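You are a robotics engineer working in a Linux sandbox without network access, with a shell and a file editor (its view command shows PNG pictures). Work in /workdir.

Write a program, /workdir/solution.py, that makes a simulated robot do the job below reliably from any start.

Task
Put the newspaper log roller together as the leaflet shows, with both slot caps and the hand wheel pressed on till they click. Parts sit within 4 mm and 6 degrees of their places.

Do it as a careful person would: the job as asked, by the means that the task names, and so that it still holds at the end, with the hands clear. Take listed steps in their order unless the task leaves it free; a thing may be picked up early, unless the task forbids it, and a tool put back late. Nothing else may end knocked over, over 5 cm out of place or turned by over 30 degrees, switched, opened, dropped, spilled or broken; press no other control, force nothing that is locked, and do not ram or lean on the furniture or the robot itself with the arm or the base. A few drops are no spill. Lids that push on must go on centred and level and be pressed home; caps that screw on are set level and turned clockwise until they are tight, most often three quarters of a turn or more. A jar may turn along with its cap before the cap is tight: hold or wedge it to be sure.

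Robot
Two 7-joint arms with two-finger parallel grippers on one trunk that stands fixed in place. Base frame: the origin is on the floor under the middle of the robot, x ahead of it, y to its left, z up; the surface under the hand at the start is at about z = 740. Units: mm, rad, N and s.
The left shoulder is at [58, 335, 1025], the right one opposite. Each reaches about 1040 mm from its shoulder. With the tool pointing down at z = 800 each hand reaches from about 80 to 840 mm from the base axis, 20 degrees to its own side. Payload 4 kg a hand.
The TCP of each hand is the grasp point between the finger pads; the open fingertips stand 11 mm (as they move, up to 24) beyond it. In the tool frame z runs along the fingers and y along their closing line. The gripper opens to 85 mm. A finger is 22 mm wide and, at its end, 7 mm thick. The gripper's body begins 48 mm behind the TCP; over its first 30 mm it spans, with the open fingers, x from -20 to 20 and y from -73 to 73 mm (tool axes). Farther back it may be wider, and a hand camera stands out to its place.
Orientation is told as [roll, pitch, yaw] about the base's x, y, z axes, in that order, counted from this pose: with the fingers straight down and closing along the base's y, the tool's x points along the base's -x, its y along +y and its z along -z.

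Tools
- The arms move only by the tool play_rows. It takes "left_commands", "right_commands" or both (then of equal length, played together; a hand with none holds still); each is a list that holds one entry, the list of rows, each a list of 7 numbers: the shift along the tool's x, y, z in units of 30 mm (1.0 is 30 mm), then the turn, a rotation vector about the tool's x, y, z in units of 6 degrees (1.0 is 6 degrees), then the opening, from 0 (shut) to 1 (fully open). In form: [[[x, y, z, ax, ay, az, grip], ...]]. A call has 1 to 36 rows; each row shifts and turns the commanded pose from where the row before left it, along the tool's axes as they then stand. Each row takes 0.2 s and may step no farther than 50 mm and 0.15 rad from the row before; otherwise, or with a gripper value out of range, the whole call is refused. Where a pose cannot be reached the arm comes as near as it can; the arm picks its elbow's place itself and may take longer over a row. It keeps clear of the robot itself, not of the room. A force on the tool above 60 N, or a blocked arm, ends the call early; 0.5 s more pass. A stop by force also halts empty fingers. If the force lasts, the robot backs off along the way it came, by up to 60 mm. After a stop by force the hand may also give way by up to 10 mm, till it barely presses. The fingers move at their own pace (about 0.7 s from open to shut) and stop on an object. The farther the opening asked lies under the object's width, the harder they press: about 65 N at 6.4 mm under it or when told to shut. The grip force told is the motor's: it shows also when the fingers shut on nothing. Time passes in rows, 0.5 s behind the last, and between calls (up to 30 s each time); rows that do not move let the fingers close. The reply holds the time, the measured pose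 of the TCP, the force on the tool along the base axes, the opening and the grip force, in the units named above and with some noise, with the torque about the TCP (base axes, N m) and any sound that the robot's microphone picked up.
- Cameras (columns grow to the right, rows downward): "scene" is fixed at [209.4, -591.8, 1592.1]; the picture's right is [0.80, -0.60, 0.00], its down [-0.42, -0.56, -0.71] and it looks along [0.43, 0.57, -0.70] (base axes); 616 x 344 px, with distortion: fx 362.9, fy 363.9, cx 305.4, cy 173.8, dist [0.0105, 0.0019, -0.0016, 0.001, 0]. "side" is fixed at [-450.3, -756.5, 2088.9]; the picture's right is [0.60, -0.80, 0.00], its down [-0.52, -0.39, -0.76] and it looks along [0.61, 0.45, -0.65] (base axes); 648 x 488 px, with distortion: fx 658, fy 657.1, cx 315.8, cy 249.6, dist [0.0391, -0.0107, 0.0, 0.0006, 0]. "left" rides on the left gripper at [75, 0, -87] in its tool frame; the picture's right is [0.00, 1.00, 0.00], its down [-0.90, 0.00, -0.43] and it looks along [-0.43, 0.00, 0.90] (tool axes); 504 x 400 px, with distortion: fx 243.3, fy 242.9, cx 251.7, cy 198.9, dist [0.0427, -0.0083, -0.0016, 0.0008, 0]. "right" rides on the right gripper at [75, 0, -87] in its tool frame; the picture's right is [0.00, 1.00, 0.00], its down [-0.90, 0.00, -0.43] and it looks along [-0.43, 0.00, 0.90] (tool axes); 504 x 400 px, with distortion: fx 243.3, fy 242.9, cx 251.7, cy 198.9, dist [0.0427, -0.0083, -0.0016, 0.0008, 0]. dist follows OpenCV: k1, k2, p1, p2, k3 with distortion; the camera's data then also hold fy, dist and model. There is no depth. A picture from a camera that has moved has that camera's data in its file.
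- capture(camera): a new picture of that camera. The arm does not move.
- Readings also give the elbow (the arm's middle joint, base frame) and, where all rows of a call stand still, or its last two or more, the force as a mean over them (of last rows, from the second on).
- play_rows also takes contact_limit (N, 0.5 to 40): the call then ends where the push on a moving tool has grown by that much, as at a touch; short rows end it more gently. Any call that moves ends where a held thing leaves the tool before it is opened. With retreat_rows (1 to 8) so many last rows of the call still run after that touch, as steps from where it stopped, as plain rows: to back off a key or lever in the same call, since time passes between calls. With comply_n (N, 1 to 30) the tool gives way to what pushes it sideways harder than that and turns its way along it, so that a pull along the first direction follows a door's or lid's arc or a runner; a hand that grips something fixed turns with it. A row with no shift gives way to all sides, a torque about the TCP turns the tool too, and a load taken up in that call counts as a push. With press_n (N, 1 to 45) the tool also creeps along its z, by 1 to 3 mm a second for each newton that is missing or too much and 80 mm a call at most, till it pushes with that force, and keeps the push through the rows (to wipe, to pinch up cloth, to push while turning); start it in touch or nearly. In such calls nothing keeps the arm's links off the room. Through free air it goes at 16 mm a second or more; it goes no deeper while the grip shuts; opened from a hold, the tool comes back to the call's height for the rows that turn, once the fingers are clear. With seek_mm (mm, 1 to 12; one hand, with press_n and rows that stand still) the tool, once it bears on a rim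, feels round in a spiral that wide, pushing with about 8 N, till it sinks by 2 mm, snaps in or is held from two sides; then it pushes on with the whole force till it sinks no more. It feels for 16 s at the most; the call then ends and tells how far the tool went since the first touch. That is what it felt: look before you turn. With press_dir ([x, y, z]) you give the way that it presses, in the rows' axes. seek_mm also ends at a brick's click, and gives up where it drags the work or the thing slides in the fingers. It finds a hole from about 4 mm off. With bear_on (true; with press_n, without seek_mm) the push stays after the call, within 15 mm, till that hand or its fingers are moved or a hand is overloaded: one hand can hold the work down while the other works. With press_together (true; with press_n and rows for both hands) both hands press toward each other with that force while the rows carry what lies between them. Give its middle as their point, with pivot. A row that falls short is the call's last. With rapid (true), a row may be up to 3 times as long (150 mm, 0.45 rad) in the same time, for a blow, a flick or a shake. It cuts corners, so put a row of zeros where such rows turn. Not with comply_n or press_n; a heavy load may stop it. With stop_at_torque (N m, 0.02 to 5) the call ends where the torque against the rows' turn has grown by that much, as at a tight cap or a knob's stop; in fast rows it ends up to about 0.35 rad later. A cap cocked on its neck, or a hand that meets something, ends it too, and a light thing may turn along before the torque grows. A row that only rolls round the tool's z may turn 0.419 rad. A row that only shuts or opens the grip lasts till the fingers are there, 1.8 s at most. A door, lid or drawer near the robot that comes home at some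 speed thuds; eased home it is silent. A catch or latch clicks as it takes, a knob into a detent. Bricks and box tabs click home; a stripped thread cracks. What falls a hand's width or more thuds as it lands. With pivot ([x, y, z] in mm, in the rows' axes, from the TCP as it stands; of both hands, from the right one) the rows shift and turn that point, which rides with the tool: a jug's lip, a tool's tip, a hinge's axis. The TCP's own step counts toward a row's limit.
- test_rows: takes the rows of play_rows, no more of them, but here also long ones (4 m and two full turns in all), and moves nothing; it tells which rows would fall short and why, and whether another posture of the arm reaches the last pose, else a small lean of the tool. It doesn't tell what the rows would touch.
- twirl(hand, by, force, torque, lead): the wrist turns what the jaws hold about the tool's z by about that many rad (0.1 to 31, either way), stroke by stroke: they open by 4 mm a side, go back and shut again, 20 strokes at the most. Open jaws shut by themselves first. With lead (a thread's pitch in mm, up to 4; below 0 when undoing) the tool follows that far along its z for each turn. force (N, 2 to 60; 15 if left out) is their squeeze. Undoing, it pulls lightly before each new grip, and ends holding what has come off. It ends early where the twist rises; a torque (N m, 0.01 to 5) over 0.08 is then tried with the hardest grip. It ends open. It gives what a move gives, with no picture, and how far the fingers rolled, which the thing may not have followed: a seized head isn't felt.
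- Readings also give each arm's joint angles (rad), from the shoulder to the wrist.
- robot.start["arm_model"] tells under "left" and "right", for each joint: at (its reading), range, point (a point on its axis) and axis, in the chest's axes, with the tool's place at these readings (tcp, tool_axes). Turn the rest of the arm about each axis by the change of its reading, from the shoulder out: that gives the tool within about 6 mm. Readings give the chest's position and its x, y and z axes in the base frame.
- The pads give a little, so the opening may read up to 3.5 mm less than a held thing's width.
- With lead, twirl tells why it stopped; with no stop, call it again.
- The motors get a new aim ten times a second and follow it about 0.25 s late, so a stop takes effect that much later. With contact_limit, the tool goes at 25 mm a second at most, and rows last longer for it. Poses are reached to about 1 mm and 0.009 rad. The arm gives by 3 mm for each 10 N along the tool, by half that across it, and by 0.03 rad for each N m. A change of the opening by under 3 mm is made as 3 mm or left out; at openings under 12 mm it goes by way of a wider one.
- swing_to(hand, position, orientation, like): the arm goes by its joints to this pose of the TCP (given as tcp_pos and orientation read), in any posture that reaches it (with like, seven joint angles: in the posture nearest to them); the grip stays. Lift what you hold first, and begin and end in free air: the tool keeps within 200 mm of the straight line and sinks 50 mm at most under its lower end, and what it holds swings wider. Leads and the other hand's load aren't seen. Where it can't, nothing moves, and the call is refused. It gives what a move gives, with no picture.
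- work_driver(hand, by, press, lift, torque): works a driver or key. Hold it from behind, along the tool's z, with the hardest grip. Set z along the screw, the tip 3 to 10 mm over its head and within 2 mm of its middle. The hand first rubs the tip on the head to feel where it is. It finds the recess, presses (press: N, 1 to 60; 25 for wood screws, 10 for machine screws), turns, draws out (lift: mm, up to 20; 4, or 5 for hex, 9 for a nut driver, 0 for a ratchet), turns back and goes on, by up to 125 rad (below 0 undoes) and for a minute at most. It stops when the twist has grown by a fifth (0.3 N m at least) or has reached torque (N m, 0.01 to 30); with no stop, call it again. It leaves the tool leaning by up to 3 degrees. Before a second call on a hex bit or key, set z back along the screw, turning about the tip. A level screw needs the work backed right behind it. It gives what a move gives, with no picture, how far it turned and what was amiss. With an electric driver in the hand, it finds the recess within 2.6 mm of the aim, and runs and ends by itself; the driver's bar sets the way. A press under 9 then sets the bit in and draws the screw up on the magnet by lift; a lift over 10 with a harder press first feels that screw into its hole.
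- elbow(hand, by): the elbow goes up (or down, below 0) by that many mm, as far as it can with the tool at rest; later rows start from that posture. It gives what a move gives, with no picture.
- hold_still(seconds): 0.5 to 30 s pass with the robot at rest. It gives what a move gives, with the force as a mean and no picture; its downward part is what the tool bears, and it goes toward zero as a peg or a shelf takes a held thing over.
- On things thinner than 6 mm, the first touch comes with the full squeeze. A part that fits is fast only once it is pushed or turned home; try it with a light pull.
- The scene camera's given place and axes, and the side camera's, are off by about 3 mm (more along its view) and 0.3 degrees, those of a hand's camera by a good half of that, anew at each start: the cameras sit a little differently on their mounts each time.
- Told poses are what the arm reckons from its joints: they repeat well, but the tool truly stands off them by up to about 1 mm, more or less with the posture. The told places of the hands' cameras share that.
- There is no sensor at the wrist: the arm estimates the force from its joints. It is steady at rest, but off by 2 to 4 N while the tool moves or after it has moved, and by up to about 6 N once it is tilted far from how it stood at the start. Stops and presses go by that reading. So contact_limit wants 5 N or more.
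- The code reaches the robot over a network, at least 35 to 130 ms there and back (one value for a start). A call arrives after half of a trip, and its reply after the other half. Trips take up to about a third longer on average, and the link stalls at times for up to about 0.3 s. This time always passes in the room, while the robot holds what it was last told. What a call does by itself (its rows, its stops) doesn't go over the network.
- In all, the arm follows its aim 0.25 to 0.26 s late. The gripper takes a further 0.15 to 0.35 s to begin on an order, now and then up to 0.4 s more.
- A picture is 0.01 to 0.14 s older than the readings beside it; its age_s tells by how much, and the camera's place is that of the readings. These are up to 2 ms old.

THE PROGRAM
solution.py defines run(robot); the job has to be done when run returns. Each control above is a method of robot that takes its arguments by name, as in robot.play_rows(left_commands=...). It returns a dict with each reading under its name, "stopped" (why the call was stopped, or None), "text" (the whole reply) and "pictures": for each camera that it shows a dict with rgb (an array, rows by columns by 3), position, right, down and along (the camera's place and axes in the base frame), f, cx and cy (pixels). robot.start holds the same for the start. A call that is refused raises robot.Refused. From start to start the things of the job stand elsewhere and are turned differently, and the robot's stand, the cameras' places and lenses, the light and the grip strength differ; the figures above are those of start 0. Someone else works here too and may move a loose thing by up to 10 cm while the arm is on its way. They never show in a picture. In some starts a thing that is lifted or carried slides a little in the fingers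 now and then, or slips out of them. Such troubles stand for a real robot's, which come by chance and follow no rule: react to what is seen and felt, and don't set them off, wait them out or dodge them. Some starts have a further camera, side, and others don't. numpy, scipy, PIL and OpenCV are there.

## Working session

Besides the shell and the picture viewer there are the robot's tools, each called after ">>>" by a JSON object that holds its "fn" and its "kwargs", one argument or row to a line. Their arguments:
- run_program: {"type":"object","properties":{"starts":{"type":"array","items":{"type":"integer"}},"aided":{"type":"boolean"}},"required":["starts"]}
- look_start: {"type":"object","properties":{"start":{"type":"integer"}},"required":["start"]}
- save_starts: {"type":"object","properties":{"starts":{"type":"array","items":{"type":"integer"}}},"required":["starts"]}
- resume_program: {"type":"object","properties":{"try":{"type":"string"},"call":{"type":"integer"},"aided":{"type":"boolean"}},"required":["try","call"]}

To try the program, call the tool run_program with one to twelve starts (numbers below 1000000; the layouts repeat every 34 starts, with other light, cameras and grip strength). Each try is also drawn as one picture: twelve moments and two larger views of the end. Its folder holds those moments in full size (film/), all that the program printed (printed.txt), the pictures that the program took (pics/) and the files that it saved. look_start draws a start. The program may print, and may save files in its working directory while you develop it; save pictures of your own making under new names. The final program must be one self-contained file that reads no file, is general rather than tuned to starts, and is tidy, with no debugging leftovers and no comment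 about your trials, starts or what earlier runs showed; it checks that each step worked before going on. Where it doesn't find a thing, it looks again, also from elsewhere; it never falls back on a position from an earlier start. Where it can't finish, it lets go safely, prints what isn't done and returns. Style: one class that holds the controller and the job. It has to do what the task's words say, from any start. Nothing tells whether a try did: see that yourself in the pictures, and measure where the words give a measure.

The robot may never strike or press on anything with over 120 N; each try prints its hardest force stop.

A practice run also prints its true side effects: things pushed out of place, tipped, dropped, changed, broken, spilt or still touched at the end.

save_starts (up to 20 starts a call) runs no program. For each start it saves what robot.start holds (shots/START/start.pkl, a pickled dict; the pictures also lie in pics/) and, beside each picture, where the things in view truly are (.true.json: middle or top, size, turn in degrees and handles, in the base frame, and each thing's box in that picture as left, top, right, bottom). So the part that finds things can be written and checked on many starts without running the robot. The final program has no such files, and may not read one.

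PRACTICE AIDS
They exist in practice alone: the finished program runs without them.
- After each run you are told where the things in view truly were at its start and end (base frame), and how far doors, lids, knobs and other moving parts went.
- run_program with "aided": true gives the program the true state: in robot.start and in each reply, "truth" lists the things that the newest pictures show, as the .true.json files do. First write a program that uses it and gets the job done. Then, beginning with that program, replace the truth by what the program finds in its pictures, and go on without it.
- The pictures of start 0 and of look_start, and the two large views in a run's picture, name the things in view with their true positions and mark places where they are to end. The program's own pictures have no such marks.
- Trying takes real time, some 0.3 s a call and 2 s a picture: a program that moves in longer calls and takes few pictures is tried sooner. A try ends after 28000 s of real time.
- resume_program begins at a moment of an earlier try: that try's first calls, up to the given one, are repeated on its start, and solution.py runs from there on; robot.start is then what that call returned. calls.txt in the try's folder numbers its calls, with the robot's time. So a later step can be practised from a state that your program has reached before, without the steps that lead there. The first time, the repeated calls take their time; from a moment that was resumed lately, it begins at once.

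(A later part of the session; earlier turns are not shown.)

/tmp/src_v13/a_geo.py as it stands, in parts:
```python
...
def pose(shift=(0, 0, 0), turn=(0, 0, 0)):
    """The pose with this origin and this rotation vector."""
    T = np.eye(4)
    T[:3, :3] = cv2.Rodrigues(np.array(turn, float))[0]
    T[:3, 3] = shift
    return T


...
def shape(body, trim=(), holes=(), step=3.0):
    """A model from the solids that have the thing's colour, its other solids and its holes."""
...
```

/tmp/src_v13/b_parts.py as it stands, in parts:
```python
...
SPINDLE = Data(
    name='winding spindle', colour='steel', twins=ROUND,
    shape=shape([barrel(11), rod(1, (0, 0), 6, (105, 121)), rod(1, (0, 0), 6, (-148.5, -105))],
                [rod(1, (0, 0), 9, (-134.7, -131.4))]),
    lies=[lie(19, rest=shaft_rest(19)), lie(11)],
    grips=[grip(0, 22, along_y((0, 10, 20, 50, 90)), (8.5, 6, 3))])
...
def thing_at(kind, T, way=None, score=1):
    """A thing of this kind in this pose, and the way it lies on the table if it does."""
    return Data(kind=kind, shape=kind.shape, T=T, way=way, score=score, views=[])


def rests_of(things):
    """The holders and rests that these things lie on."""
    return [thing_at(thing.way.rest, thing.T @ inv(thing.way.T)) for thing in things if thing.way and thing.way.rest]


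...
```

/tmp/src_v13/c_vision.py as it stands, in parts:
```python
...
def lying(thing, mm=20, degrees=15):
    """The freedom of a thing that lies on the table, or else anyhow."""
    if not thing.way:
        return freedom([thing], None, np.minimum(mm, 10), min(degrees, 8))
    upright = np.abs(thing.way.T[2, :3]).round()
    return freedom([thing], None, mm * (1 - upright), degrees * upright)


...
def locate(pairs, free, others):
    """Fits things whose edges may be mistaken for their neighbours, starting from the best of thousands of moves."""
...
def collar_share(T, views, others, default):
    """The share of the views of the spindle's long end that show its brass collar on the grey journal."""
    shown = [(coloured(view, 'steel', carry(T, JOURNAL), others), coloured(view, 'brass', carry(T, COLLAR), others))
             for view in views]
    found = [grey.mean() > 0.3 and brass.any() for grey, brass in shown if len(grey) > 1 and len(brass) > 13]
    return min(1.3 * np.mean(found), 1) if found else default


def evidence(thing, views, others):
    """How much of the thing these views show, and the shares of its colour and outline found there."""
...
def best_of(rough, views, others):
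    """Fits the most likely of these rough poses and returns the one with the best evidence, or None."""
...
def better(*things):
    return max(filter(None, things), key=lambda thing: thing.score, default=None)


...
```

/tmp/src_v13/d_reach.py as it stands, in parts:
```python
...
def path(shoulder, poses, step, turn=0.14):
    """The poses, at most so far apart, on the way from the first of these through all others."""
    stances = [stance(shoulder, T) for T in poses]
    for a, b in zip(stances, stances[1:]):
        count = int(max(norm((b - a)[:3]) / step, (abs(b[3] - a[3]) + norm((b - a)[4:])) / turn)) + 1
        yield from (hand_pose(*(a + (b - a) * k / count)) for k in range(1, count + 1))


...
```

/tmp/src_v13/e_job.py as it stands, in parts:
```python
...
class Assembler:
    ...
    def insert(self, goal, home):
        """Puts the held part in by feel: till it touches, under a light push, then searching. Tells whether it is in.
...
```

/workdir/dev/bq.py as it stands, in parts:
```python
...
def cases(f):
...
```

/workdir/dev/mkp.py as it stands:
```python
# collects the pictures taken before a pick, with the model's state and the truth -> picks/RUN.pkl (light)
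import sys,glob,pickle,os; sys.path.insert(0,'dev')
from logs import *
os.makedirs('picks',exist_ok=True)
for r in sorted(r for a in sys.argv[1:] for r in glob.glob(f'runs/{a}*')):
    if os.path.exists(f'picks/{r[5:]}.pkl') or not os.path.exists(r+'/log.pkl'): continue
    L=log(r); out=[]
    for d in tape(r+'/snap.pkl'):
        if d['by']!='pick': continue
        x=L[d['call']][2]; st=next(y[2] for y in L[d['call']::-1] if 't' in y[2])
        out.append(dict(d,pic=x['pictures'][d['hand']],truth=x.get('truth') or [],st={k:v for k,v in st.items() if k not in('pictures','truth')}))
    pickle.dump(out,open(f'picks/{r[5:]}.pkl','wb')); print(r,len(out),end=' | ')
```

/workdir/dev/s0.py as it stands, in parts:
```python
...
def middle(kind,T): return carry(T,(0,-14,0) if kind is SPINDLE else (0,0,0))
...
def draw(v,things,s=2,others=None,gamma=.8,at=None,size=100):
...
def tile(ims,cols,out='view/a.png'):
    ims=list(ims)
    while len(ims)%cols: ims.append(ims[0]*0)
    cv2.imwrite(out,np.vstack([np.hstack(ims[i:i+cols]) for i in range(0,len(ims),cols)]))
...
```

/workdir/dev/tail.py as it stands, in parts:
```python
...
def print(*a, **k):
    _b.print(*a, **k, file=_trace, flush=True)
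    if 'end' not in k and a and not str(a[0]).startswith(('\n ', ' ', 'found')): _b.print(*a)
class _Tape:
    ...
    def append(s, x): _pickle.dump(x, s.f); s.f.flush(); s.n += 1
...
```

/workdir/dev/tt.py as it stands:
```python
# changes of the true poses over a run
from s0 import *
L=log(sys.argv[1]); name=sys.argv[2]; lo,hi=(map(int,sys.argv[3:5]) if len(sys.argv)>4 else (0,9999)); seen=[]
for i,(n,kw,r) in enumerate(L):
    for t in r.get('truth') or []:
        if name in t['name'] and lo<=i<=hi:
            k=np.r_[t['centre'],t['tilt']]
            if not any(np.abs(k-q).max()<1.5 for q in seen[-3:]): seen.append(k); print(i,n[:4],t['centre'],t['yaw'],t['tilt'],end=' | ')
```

>>> {"fn": "run_program", "kwargs": {
  "starts": [186,187,188,189,190,191,192,193,194,195],
  "aided": true
}}

```text
start 186: the program ran to its end; ended at 490 s after 266 calls; force stops 0; side effects: none; picture: runs/044_start186/film.png
truly, at the start (base frame, mm): side cheek middle [560.0, 458.0, 808.0], turned -60.0 degrees; side cheek middle [586.0, 413.0, 808.0], turned -60.0 degrees; water trough middle [649.0, 205.0, 754.0], turned -5.0 degrees; feed board middle [412.0, 218.0, 746.0], turned 102.0 degrees; winding spindle middle [691.0, -246.0, 759.0], turned -90.0 degrees; pressure roller middle [678.0, -302.0, 764.0], turned -90.0 degrees; slot cap middle [640.0, 293.0, 748.0], turned -69.0 degrees; slot cap middle [797.0, 101.0, 748.0], turned -167.0 degrees; hand wheel middle [627.0, -394.0, 772.0], turned -3.0 degrees; cheek holder middle [573.0, 435.0, 753.0], turned -60.0 degrees; shaft rest middle [678.0, -274.0, 752.0], turned -90.0 degrees; wheel rest middle [627.0, -401.0, 749.0], turned -93.0 degrees
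truly, at the end (base frame, mm): side cheek middle [640.0, 112.0, 818.0], turned -90.0 degrees; side cheek middle [640.0, -112.0, 818.0], turned -90.0 degrees; water trough middle [640.0, 0.0, 772.0], turned -90.0 degrees; feed board middle [580.0, 0.0, 809.0], turned 90.0 degrees; winding spindle middle [640.0, -14.0, 820.0], turned 180.0 degrees; pressure roller middle [640.0, -1.0, 846.0], turned 0.0 degrees; slot cap middle [640.0, 112.0, 876.0], turned -90.0 degrees; slot cap middle [640.0, -112.0, 876.0], turned -90.0 degrees; hand wheel middle [639.0, -151.0, 820.0], turned 0.0 degrees; cheek holder middle [573.0, 435.0, 753.0], turned -60.0 degrees; wheel rest middle [626.0, -401.0, 749.0], turned -92.0 degrees
The log roller is put together.
cpu 55.9 calls 267 pictures 59 MB 245

start 187: the program ran to its end; ended at 491 s after 264 calls; force stops 0; side effects: none; picture: runs/044_start187/film.png
truly, at the start (base frame, mm): side cheek middle [555.0, 449.0, 808.0], turned -67.0 degrees; side cheek middle [575.0, 401.0, 808.0], turned -67.0 degrees; water trough middle [756.0, 158.0, 754.0], turned 93.0 degrees; feed board middle [451.0, 284.0, 746.0], turned 22.0 degrees; winding spindle middle [609.0, -220.0, 759.0], turned -97.0 degrees; pressure roller middle [589.0, -274.0, 764.0], turned -97.0 degrees; slot cap middle [476.0, -8.0, 748.0], turned 135.0 degrees; slot cap middle [821.0, 293.0, 748.0], turned -128.0 degrees; hand wheel middle [701.0, -385.0, 772.0], turned 0.0 degrees; shaft rest middle [592.0, -246.0, 752.0], turned -97.0 degrees; cheek holder middle [565.0, 425.0, 753.0], turned -67.0 degrees
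truly, at the end (base frame, mm): side cheek middle [640.0, 112.0, 818.0], turned -90.0 degrees; side cheek middle [640.0, -112.0, 818.0], turned -90.0 degrees; water trough middle [640.0, 1.0, 772.0], turned 90.0 degrees; feed board middle [580.0, 0.0, 809.0], turned -90.0 degrees; winding spindle middle [640.0, -13.0, 820.0], turned 180.0 degrees; pressure roller middle [639.0, 1.0, 846.0], turned 0.0 degrees; slot cap middle [640.0, -112.0, 876.0], turned 90.0 degrees; slot cap middle [640.0, 113.0, 876.0], turned -90.0 degrees; hand wheel middle [639.0, -150.0, 820.0], turned 0.0 degrees; cheek holder middle [565.0, 425.0, 753.0], turned -67.0 degrees
The log roller is put together.
cpu 53.0 calls 265 pictures 58 MB 247

start 188: the program ran to its end; ended at 490 s after 281 calls; force stops 0; side effects: none; picture: runs/044_start188/film.png
truly, at the start (base frame, mm): side cheek middle [610.0, 353.0, 808.0], turned -71.0 degrees; side cheek middle [627.0, 304.0, 808.0], turned -71.0 degrees; water trough middle [413.0, -49.0, 754.0], turned 115.0 degrees; feed board middle [429.0, 191.0, 746.0], turned 108.0 degrees; winding spindle middle [652.0, -324.0, 759.0], turned -94.0 degrees; pressure roller middle [635.0, -379.0, 764.0], turned -94.0 degrees; slot cap middle [777.0, 286.0, 748.0], turned -38.0 degrees; slot cap middle [721.0, 101.0, 748.0], turned -81.0 degrees; hand wheel middle [550.0, -469.0, 772.0], turned 36.0 degrees; shaft rest middle [637.0, -351.0, 752.0], turned -94.0 degrees; cheek holder middle [619.0, 328.0, 753.0], turned -71.0 degrees
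truly, at the end (base frame, mm): side cheek middle [640.0, 12.0, 818.0], turned -90.0 degrees; side cheek middle [640.0, -212.0, 818.0], turned -90.0 degrees; water trough middle [640.0, -101.0, 772.0], turned 90.0 degrees; feed board middle [580.0, -100.0, 809.0], turned 90.0 degrees; winding spindle middle [640.0, -114.0, 820.0], turned -180.0 degrees; pressure roller middle [640.0, -100.0, 846.0], turned 0.0 degrees; slot cap middle [640.0, 12.0, 876.0], turned -90.0 degrees; slot cap middle [640.0, -212.0, 876.0], turned -90.0 degrees; hand wheel middle [641.0, -251.0, 820.0], turned 0.0 degrees; wheel rest middle [554.0, -475.0, 749.0], turned -54.0 degrees
The log roller is put together.
cpu 57.8 calls 282 pictures 63 MB 246

start 189: the program ran to its end; ended at 487 s after 261 calls; force stops 0; side effects: none; picture: runs/044_start189/film.png
truly, at the start (base frame, mm): side cheek middle [703.0, 412.0, 808.0], turned -84.0 degrees; side cheek middle [708.0, 361.0, 808.0], turned -84.0 degrees; water trough middle [590.0, 184.0, 754.0], turned 28.0 degrees; feed board middle [656.0, 524.0, 746.0], turned 157.0 degrees; winding spindle middle [693.0, -198.0, 759.0], turned -93.0 degrees; pressure roller middle [677.0, -253.0, 764.0], turned -93.0 degrees; slot cap middle [452.0, 348.0, 748.0], turned 64.0 degrees; slot cap middle [759.0, 278.0, 748.0], turned 161.0 degrees; hand wheel middle [805.0, -375.0, 772.0], turned 7.0 degrees; cheek holder middle [706.0, 387.0, 753.0], turned -84.0 degrees; shaft rest middle [678.0, -225.0, 752.0], turned -93.0 degrees
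truly, at the end (base frame, mm): side cheek middle [690.0, 112.0, 818.0], turned -90.0 degrees; side cheek middle [690.0, -112.0, 818.0], turned -90.0 degrees; water trough middle [690.0, 0.0, 772.0], turned -90.0 degrees; feed board middle [630.0, 0.0, 809.0], turned 90.0 degrees; winding spindle middle [689.0, -13.0, 820.0], turned 180.0 degrees; pressure roller middle [689.0, 1.0, 846.0], turned 0.0 degrees; slot cap middle [690.0, 112.0, 876.0], turned 90.0 degrees; slot cap middle [690.0, -112.0, 876.0], turned 90.0 degrees; hand wheel middle [689.0, -150.0, 820.0], turned 180.0 degrees
The log roller is put together.
cpu 55.9 calls 262 pictures 57 MB 252

start 190: the program ran to its end; ended at 745 s after 378 calls; force stops 0; side effects: none; picture: runs/044_start190/film.png
truly, at the start (base frame, mm): side cheek middle [835.0, 457.0, 808.0], turned -111.0 degrees; side cheek middle [817.0, 408.0, 808.0], turned -111.0 degrees; water trough middle [421.0, 115.0, 754.0], turned 49.0 degrees; feed board middle [455.0, 489.0, 746.0], turned 54.0 degrees; winding spindle middle [588.0, -157.0, 759.0], turned -80.0 degrees; pressure roller middle [585.0, -214.0, 764.0], turned -80.0 degrees; slot cap middle [584.0, 258.0, 748.0], turned -135.0 degrees; slot cap middle [457.0, 248.0, 748.0], turned -178.0 degrees; hand wheel middle [561.0, -352.0, 772.0], turned -23.0 degrees; shaft rest middle [580.0, -187.0, 752.0], turned -80.0 degrees; wheel rest middle [558.0, -358.0, 749.0], turned -113.0 degrees
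truly, at the end (base frame, mm): side cheek middle [640.0, 162.0, 818.0], turned -90.0 degrees; side cheek middle [640.0, -62.0, 818.0], turned -90.0 degrees; water trough middle [640.0, 50.0, 772.0], turned 90.0 degrees; feed board middle [580.0, 50.0, 809.0], turned -90.0 degrees; winding spindle middle [639.0, 36.0, 820.0], turned 180.0 degrees; pressure roller middle [640.0, 50.0, 846.0], turned 0.0 degrees; slot cap middle [640.0, 163.0, 876.0], turned -90.0 degrees; slot cap middle [640.0, -62.0, 876.0], turned 90.0 degrees; hand wheel middle [639.0, -101.0, 820.0], turned 0.0 degrees; wheel rest middle [559.0, -359.0, 749.0], turned -113.0 degrees
the water trough has left the fingers; looking again
the water trough has left the fingers; looking again
The log roller is put together.
cpu 105.6 calls 379 pictures 97 MB 305

start 191: the program ran to its end; ended at 605 s after 333 calls; force stops 0; side effects: none; picture: runs/044_start191/film.png
truly, at the start (base frame, mm): side cheek middle [767.0, 433.0, 808.0], turned -75.0 degrees; side cheek middle [781.0, 382.0, 808.0], turned -75.0 degrees; water trough middle [524.0, 215.0, 754.0], turned -146.0 degrees; feed board middle [851.0, 241.0, 746.0], turned 149.0 degrees; winding spindle middle [671.0, -235.0, 759.0], turned -93.0 degrees; pressure roller middle [655.0, -290.0, 764.0], turned -93.0 degrees; slot cap middle [471.0, 50.0, 748.0], turned 139.0 degrees; slot cap middle [560.0, 469.0, 748.0], turned -32.0 degrees; hand wheel middle [613.0, -387.0, 772.0], turned 5.0 degrees; cheek holder middle [774.0, 407.0, 753.0], turned -75.0 degrees; shaft rest middle [657.0, -262.0, 752.0], turned -93.0 degrees; wheel rest middle [613.0, -394.0, 749.0], turned -85.0 degrees
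truly, at the end (base frame, mm): side cheek middle [640.0, 113.0, 818.0], turned -90.0 degrees; side cheek middle [640.0, -112.0, 818.0], turned -90.0 degrees; water trough middle [640.0, 0.0, 772.0], turned 90.0 degrees; feed board middle [580.0, 0.0, 809.0], turned 90.0 degrees; winding spindle middle [640.0, -14.0, 820.0], turned 180.0 degrees; pressure roller middle [640.0, 0.0, 846.0], turned 0.0 degrees; slot cap middle [640.0, -112.0, 876.0], turned 90.0 degrees; slot cap middle [640.0, 113.0, 876.0], turned -90.0 degrees; hand wheel middle [640.0, -151.0, 820.0], turned 0.0 degrees; wheel rest middle [613.0, -394.0, 749.0], turned -85.0 degrees
the slot cap has left the fingers; looking again
The log roller is put together.
cpu 61.4 calls 334 pictures 79 MB 242

start 192: the program ran to its end; ended at 504 s after 275 calls; force stops 0; side effects: none; picture: runs/044_start192/film.png
truly, at the start (base frame, mm): side cheek middle [808.0, 368.0, 808.0], turned -60.0 degrees; side cheek middle [834.0, 323.0, 808.0], turned -60.0 degrees; water trough middle [647.0, 207.0, 754.0], turned -1.0 degrees; feed board middle [619.0, 280.0, 746.0], turned 179.0 degrees; winding spindle middle [560.0, -236.0, 759.0], turned -89.0 degrees; pressure roller middle [549.0, -292.0, 764.0], turned -89.0 degrees; slot cap middle [509.0, 91.0, 748.0], turned 112.0 degrees; slot cap middle [510.0, 425.0, 748.0], turned 166.0 degrees; hand wheel middle [734.0, -393.0, 772.0], turned -30.0 degrees; shaft rest middle [548.0, -264.0, 752.0], turned -89.0 degrees; wheel rest middle [731.0, -400.0, 749.0], turned -120.0 degrees
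truly, at the end (base frame, mm): side cheek middle [640.0, -112.0, 818.0], turned -90.0 degrees; side cheek middle [640.0, 112.0, 818.0], turned -90.0 degrees; water trough middle [640.0, 0.0, 772.0], turned -90.0 degrees; feed board middle [580.0, 0.0, 809.0], turned 90.0 degrees; winding spindle middle [640.0, -14.0, 820.0], turned 180.0 degrees; pressure roller middle [640.0, 0.0, 846.0], turned 0.0 degrees; slot cap middle [640.0, -112.0, 876.0], turned 90.0 degrees; slot cap middle [640.0, 112.0, 876.0], turned 90.0 degrees; hand wheel middle [640.0, -151.0, 820.0], turned 0.0 degrees
The log roller is put together.
cpu 56.1 calls 276 pictures 62 MB 243

start 193: the program ran to its end; ended at 809 s after 402 calls; force stops 0; side effects: none; picture: runs/044_start193/film.png
truly, at the start (base frame, mm): side cheek middle [598.0, 399.0, 808.0], turned -96.0 degrees; side cheek middle [593.0, 347.0, 808.0], turned -96.0 degrees; water trough middle [452.0, 26.0, 754.0], turned 84.0 degrees; feed board middle [780.0, 288.0, 746.0], turned 160.0 degrees; winding spindle middle [570.0, -235.0, 759.0], turned -83.0 degrees; pressure roller middle [564.0, -292.0, 764.0], turned -83.0 degrees; slot cap middle [619.0, 277.0, 748.0], turned -142.0 degrees; slot cap middle [602.0, 185.0, 748.0], turned 14.0 degrees; hand wheel middle [659.0, -385.0, 772.0], turned 36.0 degrees; shaft rest middle [561.0, -264.0, 752.0], turned -83.0 degrees; cheek holder middle [596.0, 373.0, 753.0], turned -96.0 degrees; wheel rest middle [663.0, -391.0, 749.0], turned -54.0 degrees
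truly, at the end (base frame, mm): side cheek middle [640.0, 112.0, 818.0], turned -90.0 degrees; side cheek middle [640.0, -112.0, 818.0], turned -90.0 degrees; water trough middle [640.0, 0.0, 772.0], turned 90.0 degrees; feed board middle [580.0, 0.0, 809.0], turned 90.0 degrees; winding spindle middle [640.0, -14.0, 820.0], turned -180.0 degrees; pressure roller middle [640.0, 0.0, 846.0], turned 0.0 degrees; slot cap middle [640.0, -112.0, 876.0], turned -90.0 degrees; slot cap middle [640.0, 112.0, 876.0], turned -90.0 degrees; hand wheel middle [640.0, -151.0, 820.0], turned 0.0 degrees; cheek holder middle [595.0, 373.0, 753.0], turned -96.0 degrees
the winding spindle has left the fingers; looking again
the slot cap is no longer where it was; looking again
the hand wheel has left the fingers; looking again
The log roller is put together.
cpu 108.2 calls 403 pictures 105 MB 278

start 194: the program ran to its end; ended at 1074 s after 540 calls; force stops 0; side effects: none; picture: runs/044_start194/film.png
truly, at the start (base frame, mm): side cheek middle [663.0, 398.0, 808.0], turned -118.0 degrees; side cheek middle [639.0, 352.0, 808.0], turned -118.0 degrees; water trough middle [486.0, 248.0, 754.0], turned -2.0 degrees; feed board middle [619.0, 540.0, 746.0], turned -159.0 degrees; winding spindle middle [616.0, -226.0, 759.0], turned -81.0 degrees; pressure roller middle [612.0, -283.0, 764.0], turned -81.0 degrees; slot cap middle [854.0, 366.0, 748.0], turned 102.0 degrees; slot cap middle [740.0, 276.0, 748.0], turned -123.0 degrees; hand wheel middle [570.0, -378.0, 772.0], turned -24.0 degrees; shaft rest middle [608.0, -256.0, 752.0], turned -81.0 degrees; cheek holder middle [651.0, 375.0, 753.0], turned -118.0 degrees; wheel rest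 middle [567.0, -384.0, 749.0], turned -114.0 degrees
truly, at the end (base frame, mm): side cheek middle [640.0, 113.0, 818.0], turned -90.0 degrees; side cheek middle [640.0, -112.0, 818.0], turned -90.0 degrees; water trough middle [641.0, 1.0, 772.0], turned -90.0 degrees; feed board middle [580.0, 0.0, 809.0], turned 90.0 degrees; winding spindle middle [640.0, -12.0, 820.0], turned -180.0 degrees; pressure roller middle [640.0, 0.0, 846.0], turned 0.0 degrees; slot cap middle [640.0, 114.0, 876.0], turned 90.0 degrees; slot cap middle [640.0, -112.0, 876.0], turned -90.0 degrees; hand wheel middle [641.0, -149.0, 820.0], turned 1.0 degrees; wheel rest middle [563.0, -383.0, 749.0], turned -114.0 degrees; cheek holder middle [651.0, 375.0, 753.0], turned -118.0 degrees
the water trough has left the fingers; looking again
the side cheek has left the fingers; looking again
the feed board has left the fingers; looking again
The log roller is put together.
cpu 158.0 calls 541 pictures 147 MB 338

start 195: the program ran to its end; ended at 484 s after 268 calls; force stops 0; side effects: none; picture: runs/044_start195/film.png
truly, at the start (base frame, mm): side cheek middle [792.0, 344.0, 808.0], turned -119.0 degrees; side cheek middle [767.0, 298.0, 808.0], turned -119.0 degrees; water trough middle [447.0, -88.0, 754.0], turned 129.0 degrees; feed board middle [822.0, 124.0, 746.0], turned 121.0 degrees; winding spindle middle [576.0, -298.0, 759.0], turned -94.0 degrees; pressure roller middle [559.0, -353.0, 764.0], turned -94.0 degrees; slot cap middle [617.0, 140.0, 748.0], turned -103.0 degrees; slot cap middle [510.0, 96.0, 748.0], turned 90.0 degrees; hand wheel middle [665.0, -504.0, 772.0], turned 28.0 degrees; shaft rest middle [561.0, -325.0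, 752.0], turned -94.0 degrees
truly, at the end (base frame, mm): side cheek middle [640.0, 12.0, 818.0], turned -90.0 degrees; side cheek middle [640.0, -212.0, 818.0], turned -90.0 degrees; water trough middle [641.0, -100.0, 772.0], turned 90.0 degrees; feed board middle [580.0, -100.0, 809.0], turned 90.0 degrees; winding spindle middle [639.0, -113.0, 820.0], turned -180.0 degrees; pressure roller middle [639.0, -100.0, 846.0], turned 0.0 degrees; slot cap middle [640.0, 13.0, 876.0], turned -90.0 degrees; slot cap middle [640.0, -212.0, 876.0], turned 90.0 degrees; hand wheel middle [639.0, -250.0, 820.0], turned 0.0 degrees; wheel rest middle [668.0, -510.0, 749.0], turned -62.0 degrees; shaft rest middle [561.0, -326.0, 752.0], turned -94.0 degrees
The log roller is put together.
cpu 55.1 calls 269 pictures 58 MB 249
```

```bash
cd /workdir; df -h /workdir | tail -1
```

```text
/dev/vda        252G   15G   68G  18% /
```

>>> {"fn": "run_program", "kwargs": {
  "starts": [196,197,198,199,200,201,202,203,204,205],
  "aided": true
}}

```text
start 196: the program ran to its end; ended at 581 s after 295 calls; force stops 0; side effects: none; picture: runs/045_start196/film.png
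truly, at the start (base frame, mm): side cheek middle [651.0, 413.0, 808.0], turned -114.0 degrees; side cheek middle [630.0, 366.0, 808.0], turned -114.0 degrees; water trough middle [761.0, 155.0, 754.0], turned 95.0 degrees; feed board middle [504.0, 392.0, 746.0], turned -86.0 degrees; winding spindle middle [643.0, -197.0, 759.0], turned -93.0 degrees; pressure roller middle [627.0, -252.0, 764.0], turned -93.0 degrees; slot cap middle [552.0, 266.0, 748.0], turned 82.0 degrees; slot cap middle [627.0, 195.0, 748.0], turned 141.0 degrees; hand wheel middle [707.0, -346.0, 772.0], turned 8.0 degrees; shaft rest middle [629.0, -224.0, 752.0], turned -93.0 degrees; wheel rest middle [708.0, -353.0, 749.0], turned -82.0 degrees; cheek holder middle [641.0, 390.0, 753.0], turned -114.0 degrees
truly, at the end (base frame, mm): side cheek middle [640.0, 112.0, 818.0], turned -90.0 degrees; side cheek middle [640.0, -112.0, 818.0], turned -90.0 degrees; water trough middle [641.0, 0.0, 772.0], turned 90.0 degrees; feed board middle [580.0, 0.0, 809.0], turned 90.0 degrees; winding spindle middle [640.0, -13.0, 820.0], turned -180.0 degrees; pressure roller middle [640.0, 1.0, 846.0], turned 0.0 degrees; slot cap middle [640.0, 112.0, 876.0], turned 90.0 degrees; slot cap middle [640.0, -112.0, 876.0], turned 90.0 degrees; hand wheel middle [640.0, -150.0, 820.0], turned 0.0 degrees; cheek holder middle [641.0, 390.0, 753.0], turned -114.0 degrees
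the winding spindle is no longer where it was; looking again
The log roller is put together.
cpu 77.4 calls 296 pictures 70 MB 245

start 197: the program ran to its end; ended at 566 s after 293 calls; force stops 0; side effects: none; picture: runs/045_start197/film.png
truly, at the start (base frame, mm): side cheek middle [728.0, 512.0, 808.0], turned -86.0 degrees; side cheek middle [732.0, 460.0, 808.0], turned -86.0 degrees; water trough middle [623.0, 334.0, 754.0], turned -24.0 degrees; feed board middle [512.0, 598.0, 746.0], turned 27.0 degrees; winding spindle middle [710.0, -124.0, 759.0], turned -83.0 degrees; pressure roller middle [704.0, -181.0, 764.0], turned -83.0 degrees; slot cap middle [559.0, 507.0, 748.0], turned -75.0 degrees; slot cap middle [903.0, 540.0, 748.0], turned -47.0 degrees; hand wheel middle [578.0, -289.0, 772.0], turned -25.0 degrees; wheel rest middle [575.0, -296.0, 749.0], turned -115.0 degrees; shaft rest middle [700.0, -153.0, 752.0], turned -83.0 degrees
truly, at the end (base frame, mm): side cheek middle [690.0, 212.0, 818.0], turned -90.0 degrees; side cheek middle [690.0, -12.0, 818.0], turned -90.0 degrees; water trough middle [691.0, 99.0, 772.0], turned -90.0 degrees; feed board middle [630.0, 100.0, 809.0], turned -90.0 degrees; winding spindle middle [690.0, 86.0, 820.0], turned -180.0 degrees; pressure roller middle [690.0, 99.0, 846.0], turned 0.0 degrees; slot cap middle [690.0, -12.0, 876.0], turned 90.0 degrees; slot cap middle [690.0, 212.0, 876.0], turned -90.0 degrees; hand wheel middle [690.0, -51.0, 820.0], turned 0.0 degrees
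the slot cap is no longer where it was; looking again
The log roller is put together.
cpu 56.5 calls 294 pictures 69 MB 252

start 198: the program ran to its end; ended at 511 s after 273 calls; force stops 0; side effects: none; picture: runs/045_start198/film.png
truly, at the start (base frame, mm): side cheek middle [638.0, 251.0, 808.0], turned -87.0 degrees; side cheek middle [642.0, 199.0, 808.0], turned -87.0 degrees; water trough middle [519.0, 80.0, 754.0], turned 35.0 degrees; feed board middle [497.0, 386.0, 746.0], turned -13.0 degrees; winding spindle middle [661.0, -322.0, 759.0], turned -96.0 degrees; pressure roller middle [643.0, -377.0, 764.0], turned -96.0 degrees; slot cap middle [529.0, 275.0, 748.0], turned 132.0 degrees; slot cap middle [913.0, 128.0, 748.0], turned 149.0 degrees; hand wheel middle [730.0, -470.0, 772.0], turned 26.0 degrees; cheek holder middle [640.0, 225.0, 753.0], turned -87.0 degrees; shaft rest middle [646.0, -349.0, 752.0], turned -96.0 degrees
truly, at the end (base frame, mm): side cheek middle [690.0, 12.0, 818.0], turned -90.0 degrees; side cheek middle [690.0, -212.0, 818.0], turned -90.0 degrees; water trough middle [690.0, -100.0, 772.0], turned 90.0 degrees; feed board middle [630.0, -100.0, 809.0], turned -90.0 degrees; winding spindle middle [690.0, -113.0, 820.0], turned 180.0 degrees; pressure roller middle [690.0, -101.0, 846.0], turned 0.0 degrees; slot cap middle [690.0, -211.0, 876.0], turned 90.0 degrees; slot cap middle [690.0, 12.0, 876.0], turned 90.0 degrees; hand wheel middle [689.0, -250.0, 820.0], turned 0.0 degrees
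The log roller is put together.
cpu 51.3 calls 274 pictures 59 MB 251

start 199: the program ran to its end; ended at 521 s after 281 calls; force stops 0; side effects: none; picture: runs/045_start199/film.png
truly, at the start (base frame, mm): side cheek middle [662.0, 418.0, 808.0], turned -79.0 degrees; side cheek middle [672.0, 367.0, 808.0], turned -79.0 degrees; water trough middle [511.0, 196.0, 754.0], turned 18.0 degrees; feed board middle [735.0, 200.0, 746.0], turned -35.0 degrees; winding spindle middle [621.0, -190.0, 759.0], turned -90.0 degrees; pressure roller middle [608.0, -246.0, 764.0], turned -90.0 degrees; slot cap middle [802.0, 321.0, 748.0], turned -42.0 degrees; slot cap middle [528.0, 384.0, 748.0], turned -158.0 degrees; hand wheel middle [689.0, -357.0, 772.0], turned 37.0 degrees; shaft rest middle [608.0, -218.0, 752.0], turned -90.0 degrees; cheek holder middle [667.0, 393.0, 753.0], turned -79.0 degrees; wheel rest middle [693.0, -362.0, 749.0], turned -53.0 degrees
truly, at the end (base frame, mm): side cheek middle [640.0, 112.0, 818.0], turned -90.0 degrees; side cheek middle [640.0, -112.0, 818.0], turned -90.0 degrees; water trough middle [640.0, 0.0, 772.0], turned -90.0 degrees; feed board middle [580.0, 0.0, 809.0], turned -90.0 degrees; winding spindle middle [640.0, -14.0, 820.0], turned -180.0 degrees; pressure roller middle [640.0, -1.0, 846.0], turned 0.0 degrees; slot cap middle [640.0, -112.0, 876.0], turned -90.0 degrees; slot cap middle [640.0, 112.0, 876.0], turned -90.0 degrees; hand wheel middle [640.0, -151.0, 820.0], turned 0.0 degrees
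The log roller is put together.
cpu 64.5 calls 282 pictures 63 MB 246

start 200: the program ran to its end; ended at 604 s after 299 calls; force stops 0; side effects: none; picture: runs/045_start200/film.png
truly, at the start (base frame, mm): side cheek middle [686.0, 456.0, 808.0], turned -87.0 degrees; side cheek middle [689.0, 404.0, 808.0], turned -87.0 degrees; water trough middle [453.0, 204.0, 754.0], turned -103.0 degrees; feed board middle [519.0, 448.0, 746.0], turned 166.0 degrees; winding spindle middle [633.0, -139.0, 759.0], turned -90.0 degrees; pressure roller middle [620.0, -195.0, 764.0], turned -90.0 degrees; slot cap middle [414.0, 545.0, 748.0], turned 46.0 degrees; slot cap middle [686.0, 297.0, 748.0], turned -18.0 degrees; hand wheel middle [679.0, -303.0, 772.0], turned -21.0 degrees; cheek holder middle [687.0, 430.0, 753.0], turned -87.0 degrees; shaft rest middle [620.0, -167.0, 752.0], turned -90.0 degrees
truly, at the end (base frame, mm): side cheek middle [640.0, 162.0, 818.0], turned -90.0 degrees; side cheek middle [640.0, -62.0, 818.0], turned -90.0 degrees; water trough middle [640.0, 50.0, 772.0], turned -90.0 degrees; feed board middle [580.0, 50.0, 809.0], turned 90.0 degrees; winding spindle middle [639.0, 37.0, 820.0], turned -180.0 degrees; pressure roller middle [639.0, 50.0, 847.0], turned 0.0 degrees; slot cap middle [640.0, 162.0, 876.0], turned 90.0 degrees; slot cap middle [640.0, -62.0, 876.0], turned -90.0 degrees; hand wheel middle [639.0, -100.0, 820.0], turned 0.0 degrees; cheek holder middle [687.0, 430.0, 753.0], turned -87.0 degrees
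the winding spindle is no longer where it was; looking again
The log roller is put together.
cpu 82.8 calls 300 pictures 67 MB 246

start 201: the program ran to its end; ended at 476 s after 256 calls; force stops 0; side effects: none; picture: runs/045_start201/film.png
truly, at the start (base frame, mm): side cheek middle [697.0, 387.0, 808.0], turned -73.0 degrees; side cheek middle [712.0, 337.0, 808.0], turned -73.0 degrees; water trough middle [604.0, 172.0, 754.0], turned -141.0 degrees; feed board middle [444.0, 446.0, 746.0], turned 83.0 degrees; winding spindle middle [597.0, -233.0, 759.0], turned -120.0 degrees; pressure roller middle [557.0, -275.0, 764.0], turned -120.0 degrees; slot cap middle [572.0, -43.0, 748.0], turned 171.0 degrees; slot cap middle [812.0, 404.0, 748.0], turned -127.0 degrees; hand wheel middle [592.0, -428.0, 772.0], turned 14.0 degrees; cheek holder middle [705.0, 362.0, 753.0], turned -73.0 degrees; shaft rest middle [571.0, -251.0, 752.0], turned -120.0 degrees
truly, at the end (base frame, mm): side cheek middle [690.0, 62.0, 818.0], turned -90.0 degrees; side cheek middle [690.0, -162.0, 818.0], turned -90.0 degrees; water trough middle [690.0, -50.0, 772.0], turned -90.0 degrees; feed board middle [630.0, -50.0, 809.0], turned -90.0 degrees; winding spindle middle [690.0, -64.0, 820.0], turned 180.0 degrees; pressure roller middle [690.0, -50.0, 847.0], turned 0.0 degrees; slot cap middle [690.0, -162.0, 876.0], turned 90.0 degrees; slot cap middle [690.0, 63.0, 876.0], turned -90.0 degrees; hand wheel middle [690.0, -201.0, 820.0], turned 0.0 degrees; wheel rest middle [594.0, -435.0, 749.0], turned -76.0 degrees
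The log roller is put together.
cpu 54.3 calls 257 pictures 57 MB 253

start 202: the program ran to its end; ended at 584 s after 304 calls; force stops 0; side effects: none; picture: runs/045_start202/film.png
truly, at the start (base frame, mm): side cheek middle [712.0, 441.0, 808.0], turned -100.0 degrees; side cheek middle [703.0, 390.0, 808.0], turned -100.0 degrees; water trough middle [562.0, 206.0, 754.0], turned -3.0 degrees; feed board middle [724.0, 315.0, 746.0], turned -3.0 degrees; winding spindle middle [623.0, -209.0, 759.0], turned -107.0 degrees; pressure roller middle [594.0, -258.0, 764.0], turned -107.0 degrees; slot cap middle [728.0, 172.0, 748.0], turned -175.0 degrees; slot cap middle [579.0, 362.0, 748.0], turned -55.0 degrees; hand wheel middle [663.0, -383.0, 772.0], turned 27.0 degrees; shaft rest middle [602.0, -232.0, 752.0], turned -107.0 degrees
truly, at the end (base frame, mm): side cheek middle [640.0, 112.0, 818.0], turned -90.0 degrees; side cheek middle [640.0, -112.0, 818.0], turned -90.0 degrees; water trough middle [640.0, 0.0, 772.0], turned -90.0 degrees; feed board middle [580.0, 1.0, 809.0], turned -90.0 degrees; winding spindle middle [640.0, -14.0, 820.0], turned -180.0 degrees; pressure roller middle [640.0, -1.0, 846.0], turned 0.0 degrees; slot cap middle [640.0, -112.0, 876.0], turned -90.0 degrees; slot cap middle [640.0, 113.0, 876.0], turned -90.0 degrees; hand wheel middle [640.0, -151.0, 820.0], turned 0.0 degrees
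the pressure roller has left the fingers; looking again
The log roller is put together.
cpu 71.6 calls 305 pictures 72 MB 277

start 203: the program ran to its end; ended at 487 s after 259 calls; force stops 0; side effects: none; picture: runs/045_start203/film.png
truly, at the start (base frame, mm): side cheek middle [727.0, 367.0, 808.0], turned -58.0 degrees; side cheek middle [755.0, 323.0, 808.0], turned -58.0 degrees; water trough middle [746.0, 13.0, 754.0], turned -85.0 degrees; feed board middle [510.0, 246.0, 746.0], turned -18.0 degrees; winding spindle middle [635.0, -215.0, 759.0], turned -96.0 degrees; pressure roller middle [617.0, -269.0, 764.0], turned -96.0 degrees; slot cap middle [443.0, -22.0, 748.0], turned 176.0 degrees; slot cap middle [482.0, 375.0, 748.0], turned 127.0 degrees; hand wheel middle [662.0, -397.0, 772.0], turned 1.0 degrees; shaft rest middle [620.0, -241.0, 752.0], turned -96.0 degrees; wheel rest middle [662.0, -404.0, 749.0], turned -89.0 degrees
truly, at the end (base frame, mm): side cheek middle [640.0, 112.0, 818.0], turned -90.0 degrees; side cheek middle [640.0, -112.0, 818.0], turned -90.0 degrees; water trough middle [640.0, 0.0, 772.0], turned -90.0 degrees; feed board middle [580.0, 0.0, 809.0], turned -90.0 degrees; winding spindle middle [640.0, -13.0, 820.0], turned -180.0 degrees; pressure roller middle [640.0, -1.0, 846.0], turned 0.0 degrees; slot cap middle [640.0, -112.0, 876.0], turned 90.0 degrees; slot cap middle [640.0, 113.0, 876.0], turned 90.0 degrees; hand wheel middle [641.0, -150.0, 820.0], turned 0.0 degrees; wheel rest middle [662.0, -404.0, 749.0], turned -89.0 degrees
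The log roller is put together.
cpu 59.9 calls 260 pictures 56 MB 245

start 204: the program ran to its end; ended at 488 s after 263 calls; force stops 0; side effects: none; picture: runs/045_start204/film.png
truly, at the start (base frame, mm): side cheek middle [817.0, 378.0, 808.0], turned -101.0 degrees; side cheek middle [807.0, 327.0, 808.0], turned -101.0 degrees; water trough middle [556.0, 241.0, 754.0], turned -3.0 degrees; feed board middle [442.0, 436.0, 746.0], turned -74.0 degrees; winding spindle middle [538.0, -191.0, 759.0], turned -101.0 degrees; pressure roller middle [514.0, -244.0, 764.0], turned -101.0 degrees; slot cap middle [689.0, 221.0, 748.0], turned 75.0 degrees; slot cap middle [429.0, 72.0, 748.0], turned -61.0 degrees; hand wheel middle [735.0, -398.0, 772.0], turned -11.0 degrees; shaft rest middle [520.0, -216.0, 752.0], turned -101.0 degrees; cheek holder middle [812.0, 352.0, 753.0], turned -101.0 degrees
truly, at the end (base frame, mm): side cheek middle [640.0, 112.0, 818.0], turned -90.0 degrees; side cheek middle [640.0, -112.0, 818.0], turned -90.0 degrees; water trough middle [639.0, 0.0, 772.0], turned -90.0 degrees; feed board middle [580.0, 0.0, 809.0], turned -90.0 degrees; winding spindle middle [640.0, -14.0, 820.0], turned 180.0 degrees; pressure roller middle [639.0, 0.0, 846.0], turned 0.0 degrees; slot cap middle [640.0, 112.0, 876.0], turned 90.0 degrees; slot cap middle [640.0, -112.0, 876.0], turned -90.0 degrees; hand wheel middle [639.0, -151.0, 820.0], turned 0.0 degrees
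The log roller is put together.
cpu 58.0 calls 264 pictures 57 MB 245

start 205: the program ran to its end; ended at 514 s after 281 calls; force stops 0; side effects: none; picture: runs/045_start205/film.png
truly, at the start (base frame, mm): side cheek middle [741.0, 420.0, 808.0], turned -104.0 degrees; side cheek middle [729.0, 370.0, 808.0], turned -104.0 degrees; water trough middle [453.0, 8.0, 754.0], turned 52.0 degrees; feed board middle [806.0, 249.0, 746.0], turned 175.0 degrees; winding spindle middle [552.0, -230.0, 759.0], turned -92.0 degrees; pressure roller middle [537.0, -286.0, 764.0], turned -92.0 degrees; slot cap middle [483.0, 204.0, 748.0], turned -160.0 degrees; slot cap middle [505.0, 328.0, 748.0], turned -169.0 degrees; hand wheel middle [655.0, -387.0, 772.0], turned -29.0 degrees; shaft rest middle [538.0, -258.0, 752.0], turned -92.0 degrees; cheek holder middle [735.0, 395.0, 753.0], turned -104.0 degrees
truly, at the end (base frame, mm): side cheek middle [640.0, 112.0, 818.0], turned -90.0 degrees; side cheek middle [640.0, -112.0, 818.0], turned -90.0 degrees; water trough middle [640.0, 1.0, 772.0], turned 90.0 degrees; feed board middle [580.0, 0.0, 809.0], turned 90.0 degrees; winding spindle middle [640.0, -14.0, 820.0], turned -180.0 degrees; pressure roller middle [640.0, 0.0, 846.0], turned 0.0 degrees; slot cap middle [640.0, -112.0, 876.0], turned 90.0 degrees; slot cap middle [640.0, 112.0, 876.0], turned -90.0 degrees; hand wheel middle [641.0, -151.0, 820.0], turned 0.0 degrees; wheel rest middle [653.0, -393.0, 749.0], turned -119.0 degrees
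The log roller is put together.
cpu 61.6 calls 282 pictures 61 MB 243
```

```bash
cd /workdir; for s in 196 200; do echo == $s; grep -o "('indle[^)]*)" runs/045_start$s/trace.txt | tr '\n' ' '; echo; grep -E "spindle|TROUBLE" runs/045_start$s/trace.txt | grep -v ^found | cut -c1-160; python3 dev/tt.py runs/045_start$s "winding spindle" 2>&1 | head -5 | cut -c1-200; done
```

```text
== 196
('indle', [631.0, -195.0, 759.0], 0, 0.6) ('indle', [631.0, -194.0, 759.0], 0, 0.58) 
  173 winding spindle right 3.5 22 48 [  0. -20. -15.] [0. 0. 1.] skew 0 
the winding spindle is no longer where it was; looking again
 TROUBLE 187.4 None None 48.3 90
  241 winding spindle right 3.5 22 48 [  0. -20. -15.] [0. 0. 1.] skew 0 
0 star [643.0, -197.0, 759.0] -93.0 90 | 125 play [643.0, -196.0, 784.0] -93.0 90 | 126 play [640.0, -11.0, 920.0] -180.0 90 | 128 play [641.0, -14.0, 894.0] 180.0 90 | 130 play [641.0, -14.0, 896.0] 
== 200
('indle', [622.0, -137.0, 759.0], 0, 0.54) ('indle', [621.0, -139.0, 759.0], 0, 0.58) 
  190 winding spindle right 4.0 22 48 [  0. -20.  15.] [ 0. -0. -1.] skew 0 
the winding spindle is no longer where it was; looking again
 TROUBLE 204.4 None None 47.9 95
  256 winding spindle right 4.0 22 48 [  0. -20.  15.] [ 0. -0. -1.] skew 0 
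0 star [633.0, -139.0, 759.0] -90.0 90 | 130 play [633.0, -139.0, 784.0] -90.0 90 | 131 play [640.0, 38.0, 921.0] -180.0 90 | 133 play [640.0, 37.0, 895.0] 180.0 90 | 136 play [639.0, 37.0, 820.0] -18
```

```bash
cd /workdir && python3 dev/mkp.py 043 044 045 >/dev/null; cat > /tmp/q4.py <<'E'
import sys; sys.path.insert(0,'dev')
from bq import *
ims=[]
for f in ('045_start196','045_start200'):
  for k,s in enumerate(s for s in cases(f'picks/{f}.pkl') if s.part.kind is SPINDLE):
    print(f,s.call,'prior err',(middle(SPINDLE,s.part.T)-s.true).round(1),'axis',s.part.T[:3,1].round(2))
    best=None
    for aside in (0,-3,3,-6,6):
        seen=best_of([thing_at(SPINDLE,s.part.T@pose((aside,0,0)),s.part.way)],[s.view],s.others); around=s.others+rests_of([seen])
        locate([(s.view,seen)],lying(seen,1+seen.shape.extent/40,.7),around); e=evidence(seen,[s.view],around); seen.score=e.score; best=better(best,seen)
        print('  ',aside,{a:round(float(b),2) for a,b in vars(e).items()},'collar',collar_share(seen.T,[s.view],around,-1),'err',(middle(SPINDLE,seen.T)-s.true).round(1))
    if k==0: ims.append(draw(s.view,[best],s=2,others=s.others)[:620,290:730])
tile(ims,2)
E
python3 /tmp/q4.py
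```

```text
045_start196 89 prior err [2.2 1.7 0. ] axis [-1.   0.1 -0. ]
   0 {'seen': 0.91, 'colour': 0.87, 'edges': 0.48, 'score': 0.41} collar 1 err [4.2 4.2 0. ]
   -3 {'seen': 0.89, 'colour': 0.82, 'edges': 0.48, 'score': 0.39} collar 1 err [ 0.5 -4.6  0. ]
   3 {'seen': 0.89, 'colour': 0.61, 'edges': 0.57, 'score': 0.35} collar 1 err [ 2.3 10.1  0. ]
   -6 {'seen': 0.88, 'colour': 0.82, 'edges': 0.47, 'score': 0.38} collar 1 err [ 0.2 -4.6 -0. ]
   6 {'seen': 0.88, 'colour': 0.55, 'edges': 0.72, 'score': 0.39} collar -1 err [29.9  8.9 -0. ]
045_start196 120 prior err [2.2 2.1 0. ] axis [-1.   0.1  0. ]
   0 {'seen': 0.89, 'colour': 0.88, 'edges': 0.54, 'score': 0.47} collar 1 err [2.3 4.6 0. ]
   -3 {'seen': 0.89, 'colour': 0.83, 'edges': 0.46, 'score': 0.38} collar 1 err [ 1.7 -4.6  0. ]
   3 {'seen': 0.89, 'colour': 0.59, 'edges': 0.6, 'score': 0.36} collar 1 err [ 2.8 10.3  0. ]
   -6 {'seen': 0.89, 'colour': 0.83, 'edges': 0.47, 'score': 0.39} collar 1 err [ 1.2 -4.6 -0. ]
   6 {'seen': 0.87, 'colour': 0.54, 'edges': 0.65, 'score': 0.35} collar -1 err [29.5  9.2  0. ]
045_start200 94 prior err [3.2 1.5 0. ] axis [-1.  0. -0.]
   0 {'seen': 0.9, 'colour': 0.59, 'edges': 0.62, 'score': 0.37} collar 1 err [2.6 9.4 0. ]
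   -3 {'seen': 0.9, 'colour': 0.81, 'edges': 0.52, 'score': 0.42} collar 1 err [ 2.3 -5.7  0. ]
   3 {'seen': 0.89, 'colour': 0.59, 'edges': 0.63, 'score': 0.37} collar 1 err [2.7 9.4 0. ]
   -6 {'seen': 0.9, 'colour': 0.81, 'edges': 0.51, 'score': 0.42} collar 1 err [ 2.5 -5.8  0. ]
   6 {'seen': 0.9, 'colour': 0.59, 'edges': 0.63, 'score': 0.37} collar 1 err [2.7 9.5 0. ]
045_start200 125 prior err [2.4 0.2 0. ] axis [-1.  0. -0.]
   0 {'seen': 0.9, 'colour': 0.96, 'edges': 0.67, 'score': 0.64} collar 1 err [ 2.3 -0.5  0. ]
   -3 {'seen': 0.9, 'colour': 0.81, 'edges': 0.55, 'score': 0.44} collar 1 err [ 2.3 -5.4  0. ]
   3 {'seen': 0.89, 'colour': 0.6, 'edges': 0.61, 'score': 0.37} collar 1 err [3.3 8.3 0. ]
   -6 {'seen': 0.9, 'colour': 0.81, 'edges': 0.55, 'score': 0.44} collar 1 err [ 2.5 -5.5 -0. ]
   6 {'seen': 0.89, 'colour': 0.53, 'edges': 0.73, 'score': 0.39} collar -1 err [27.8  9.6  0. ]
```

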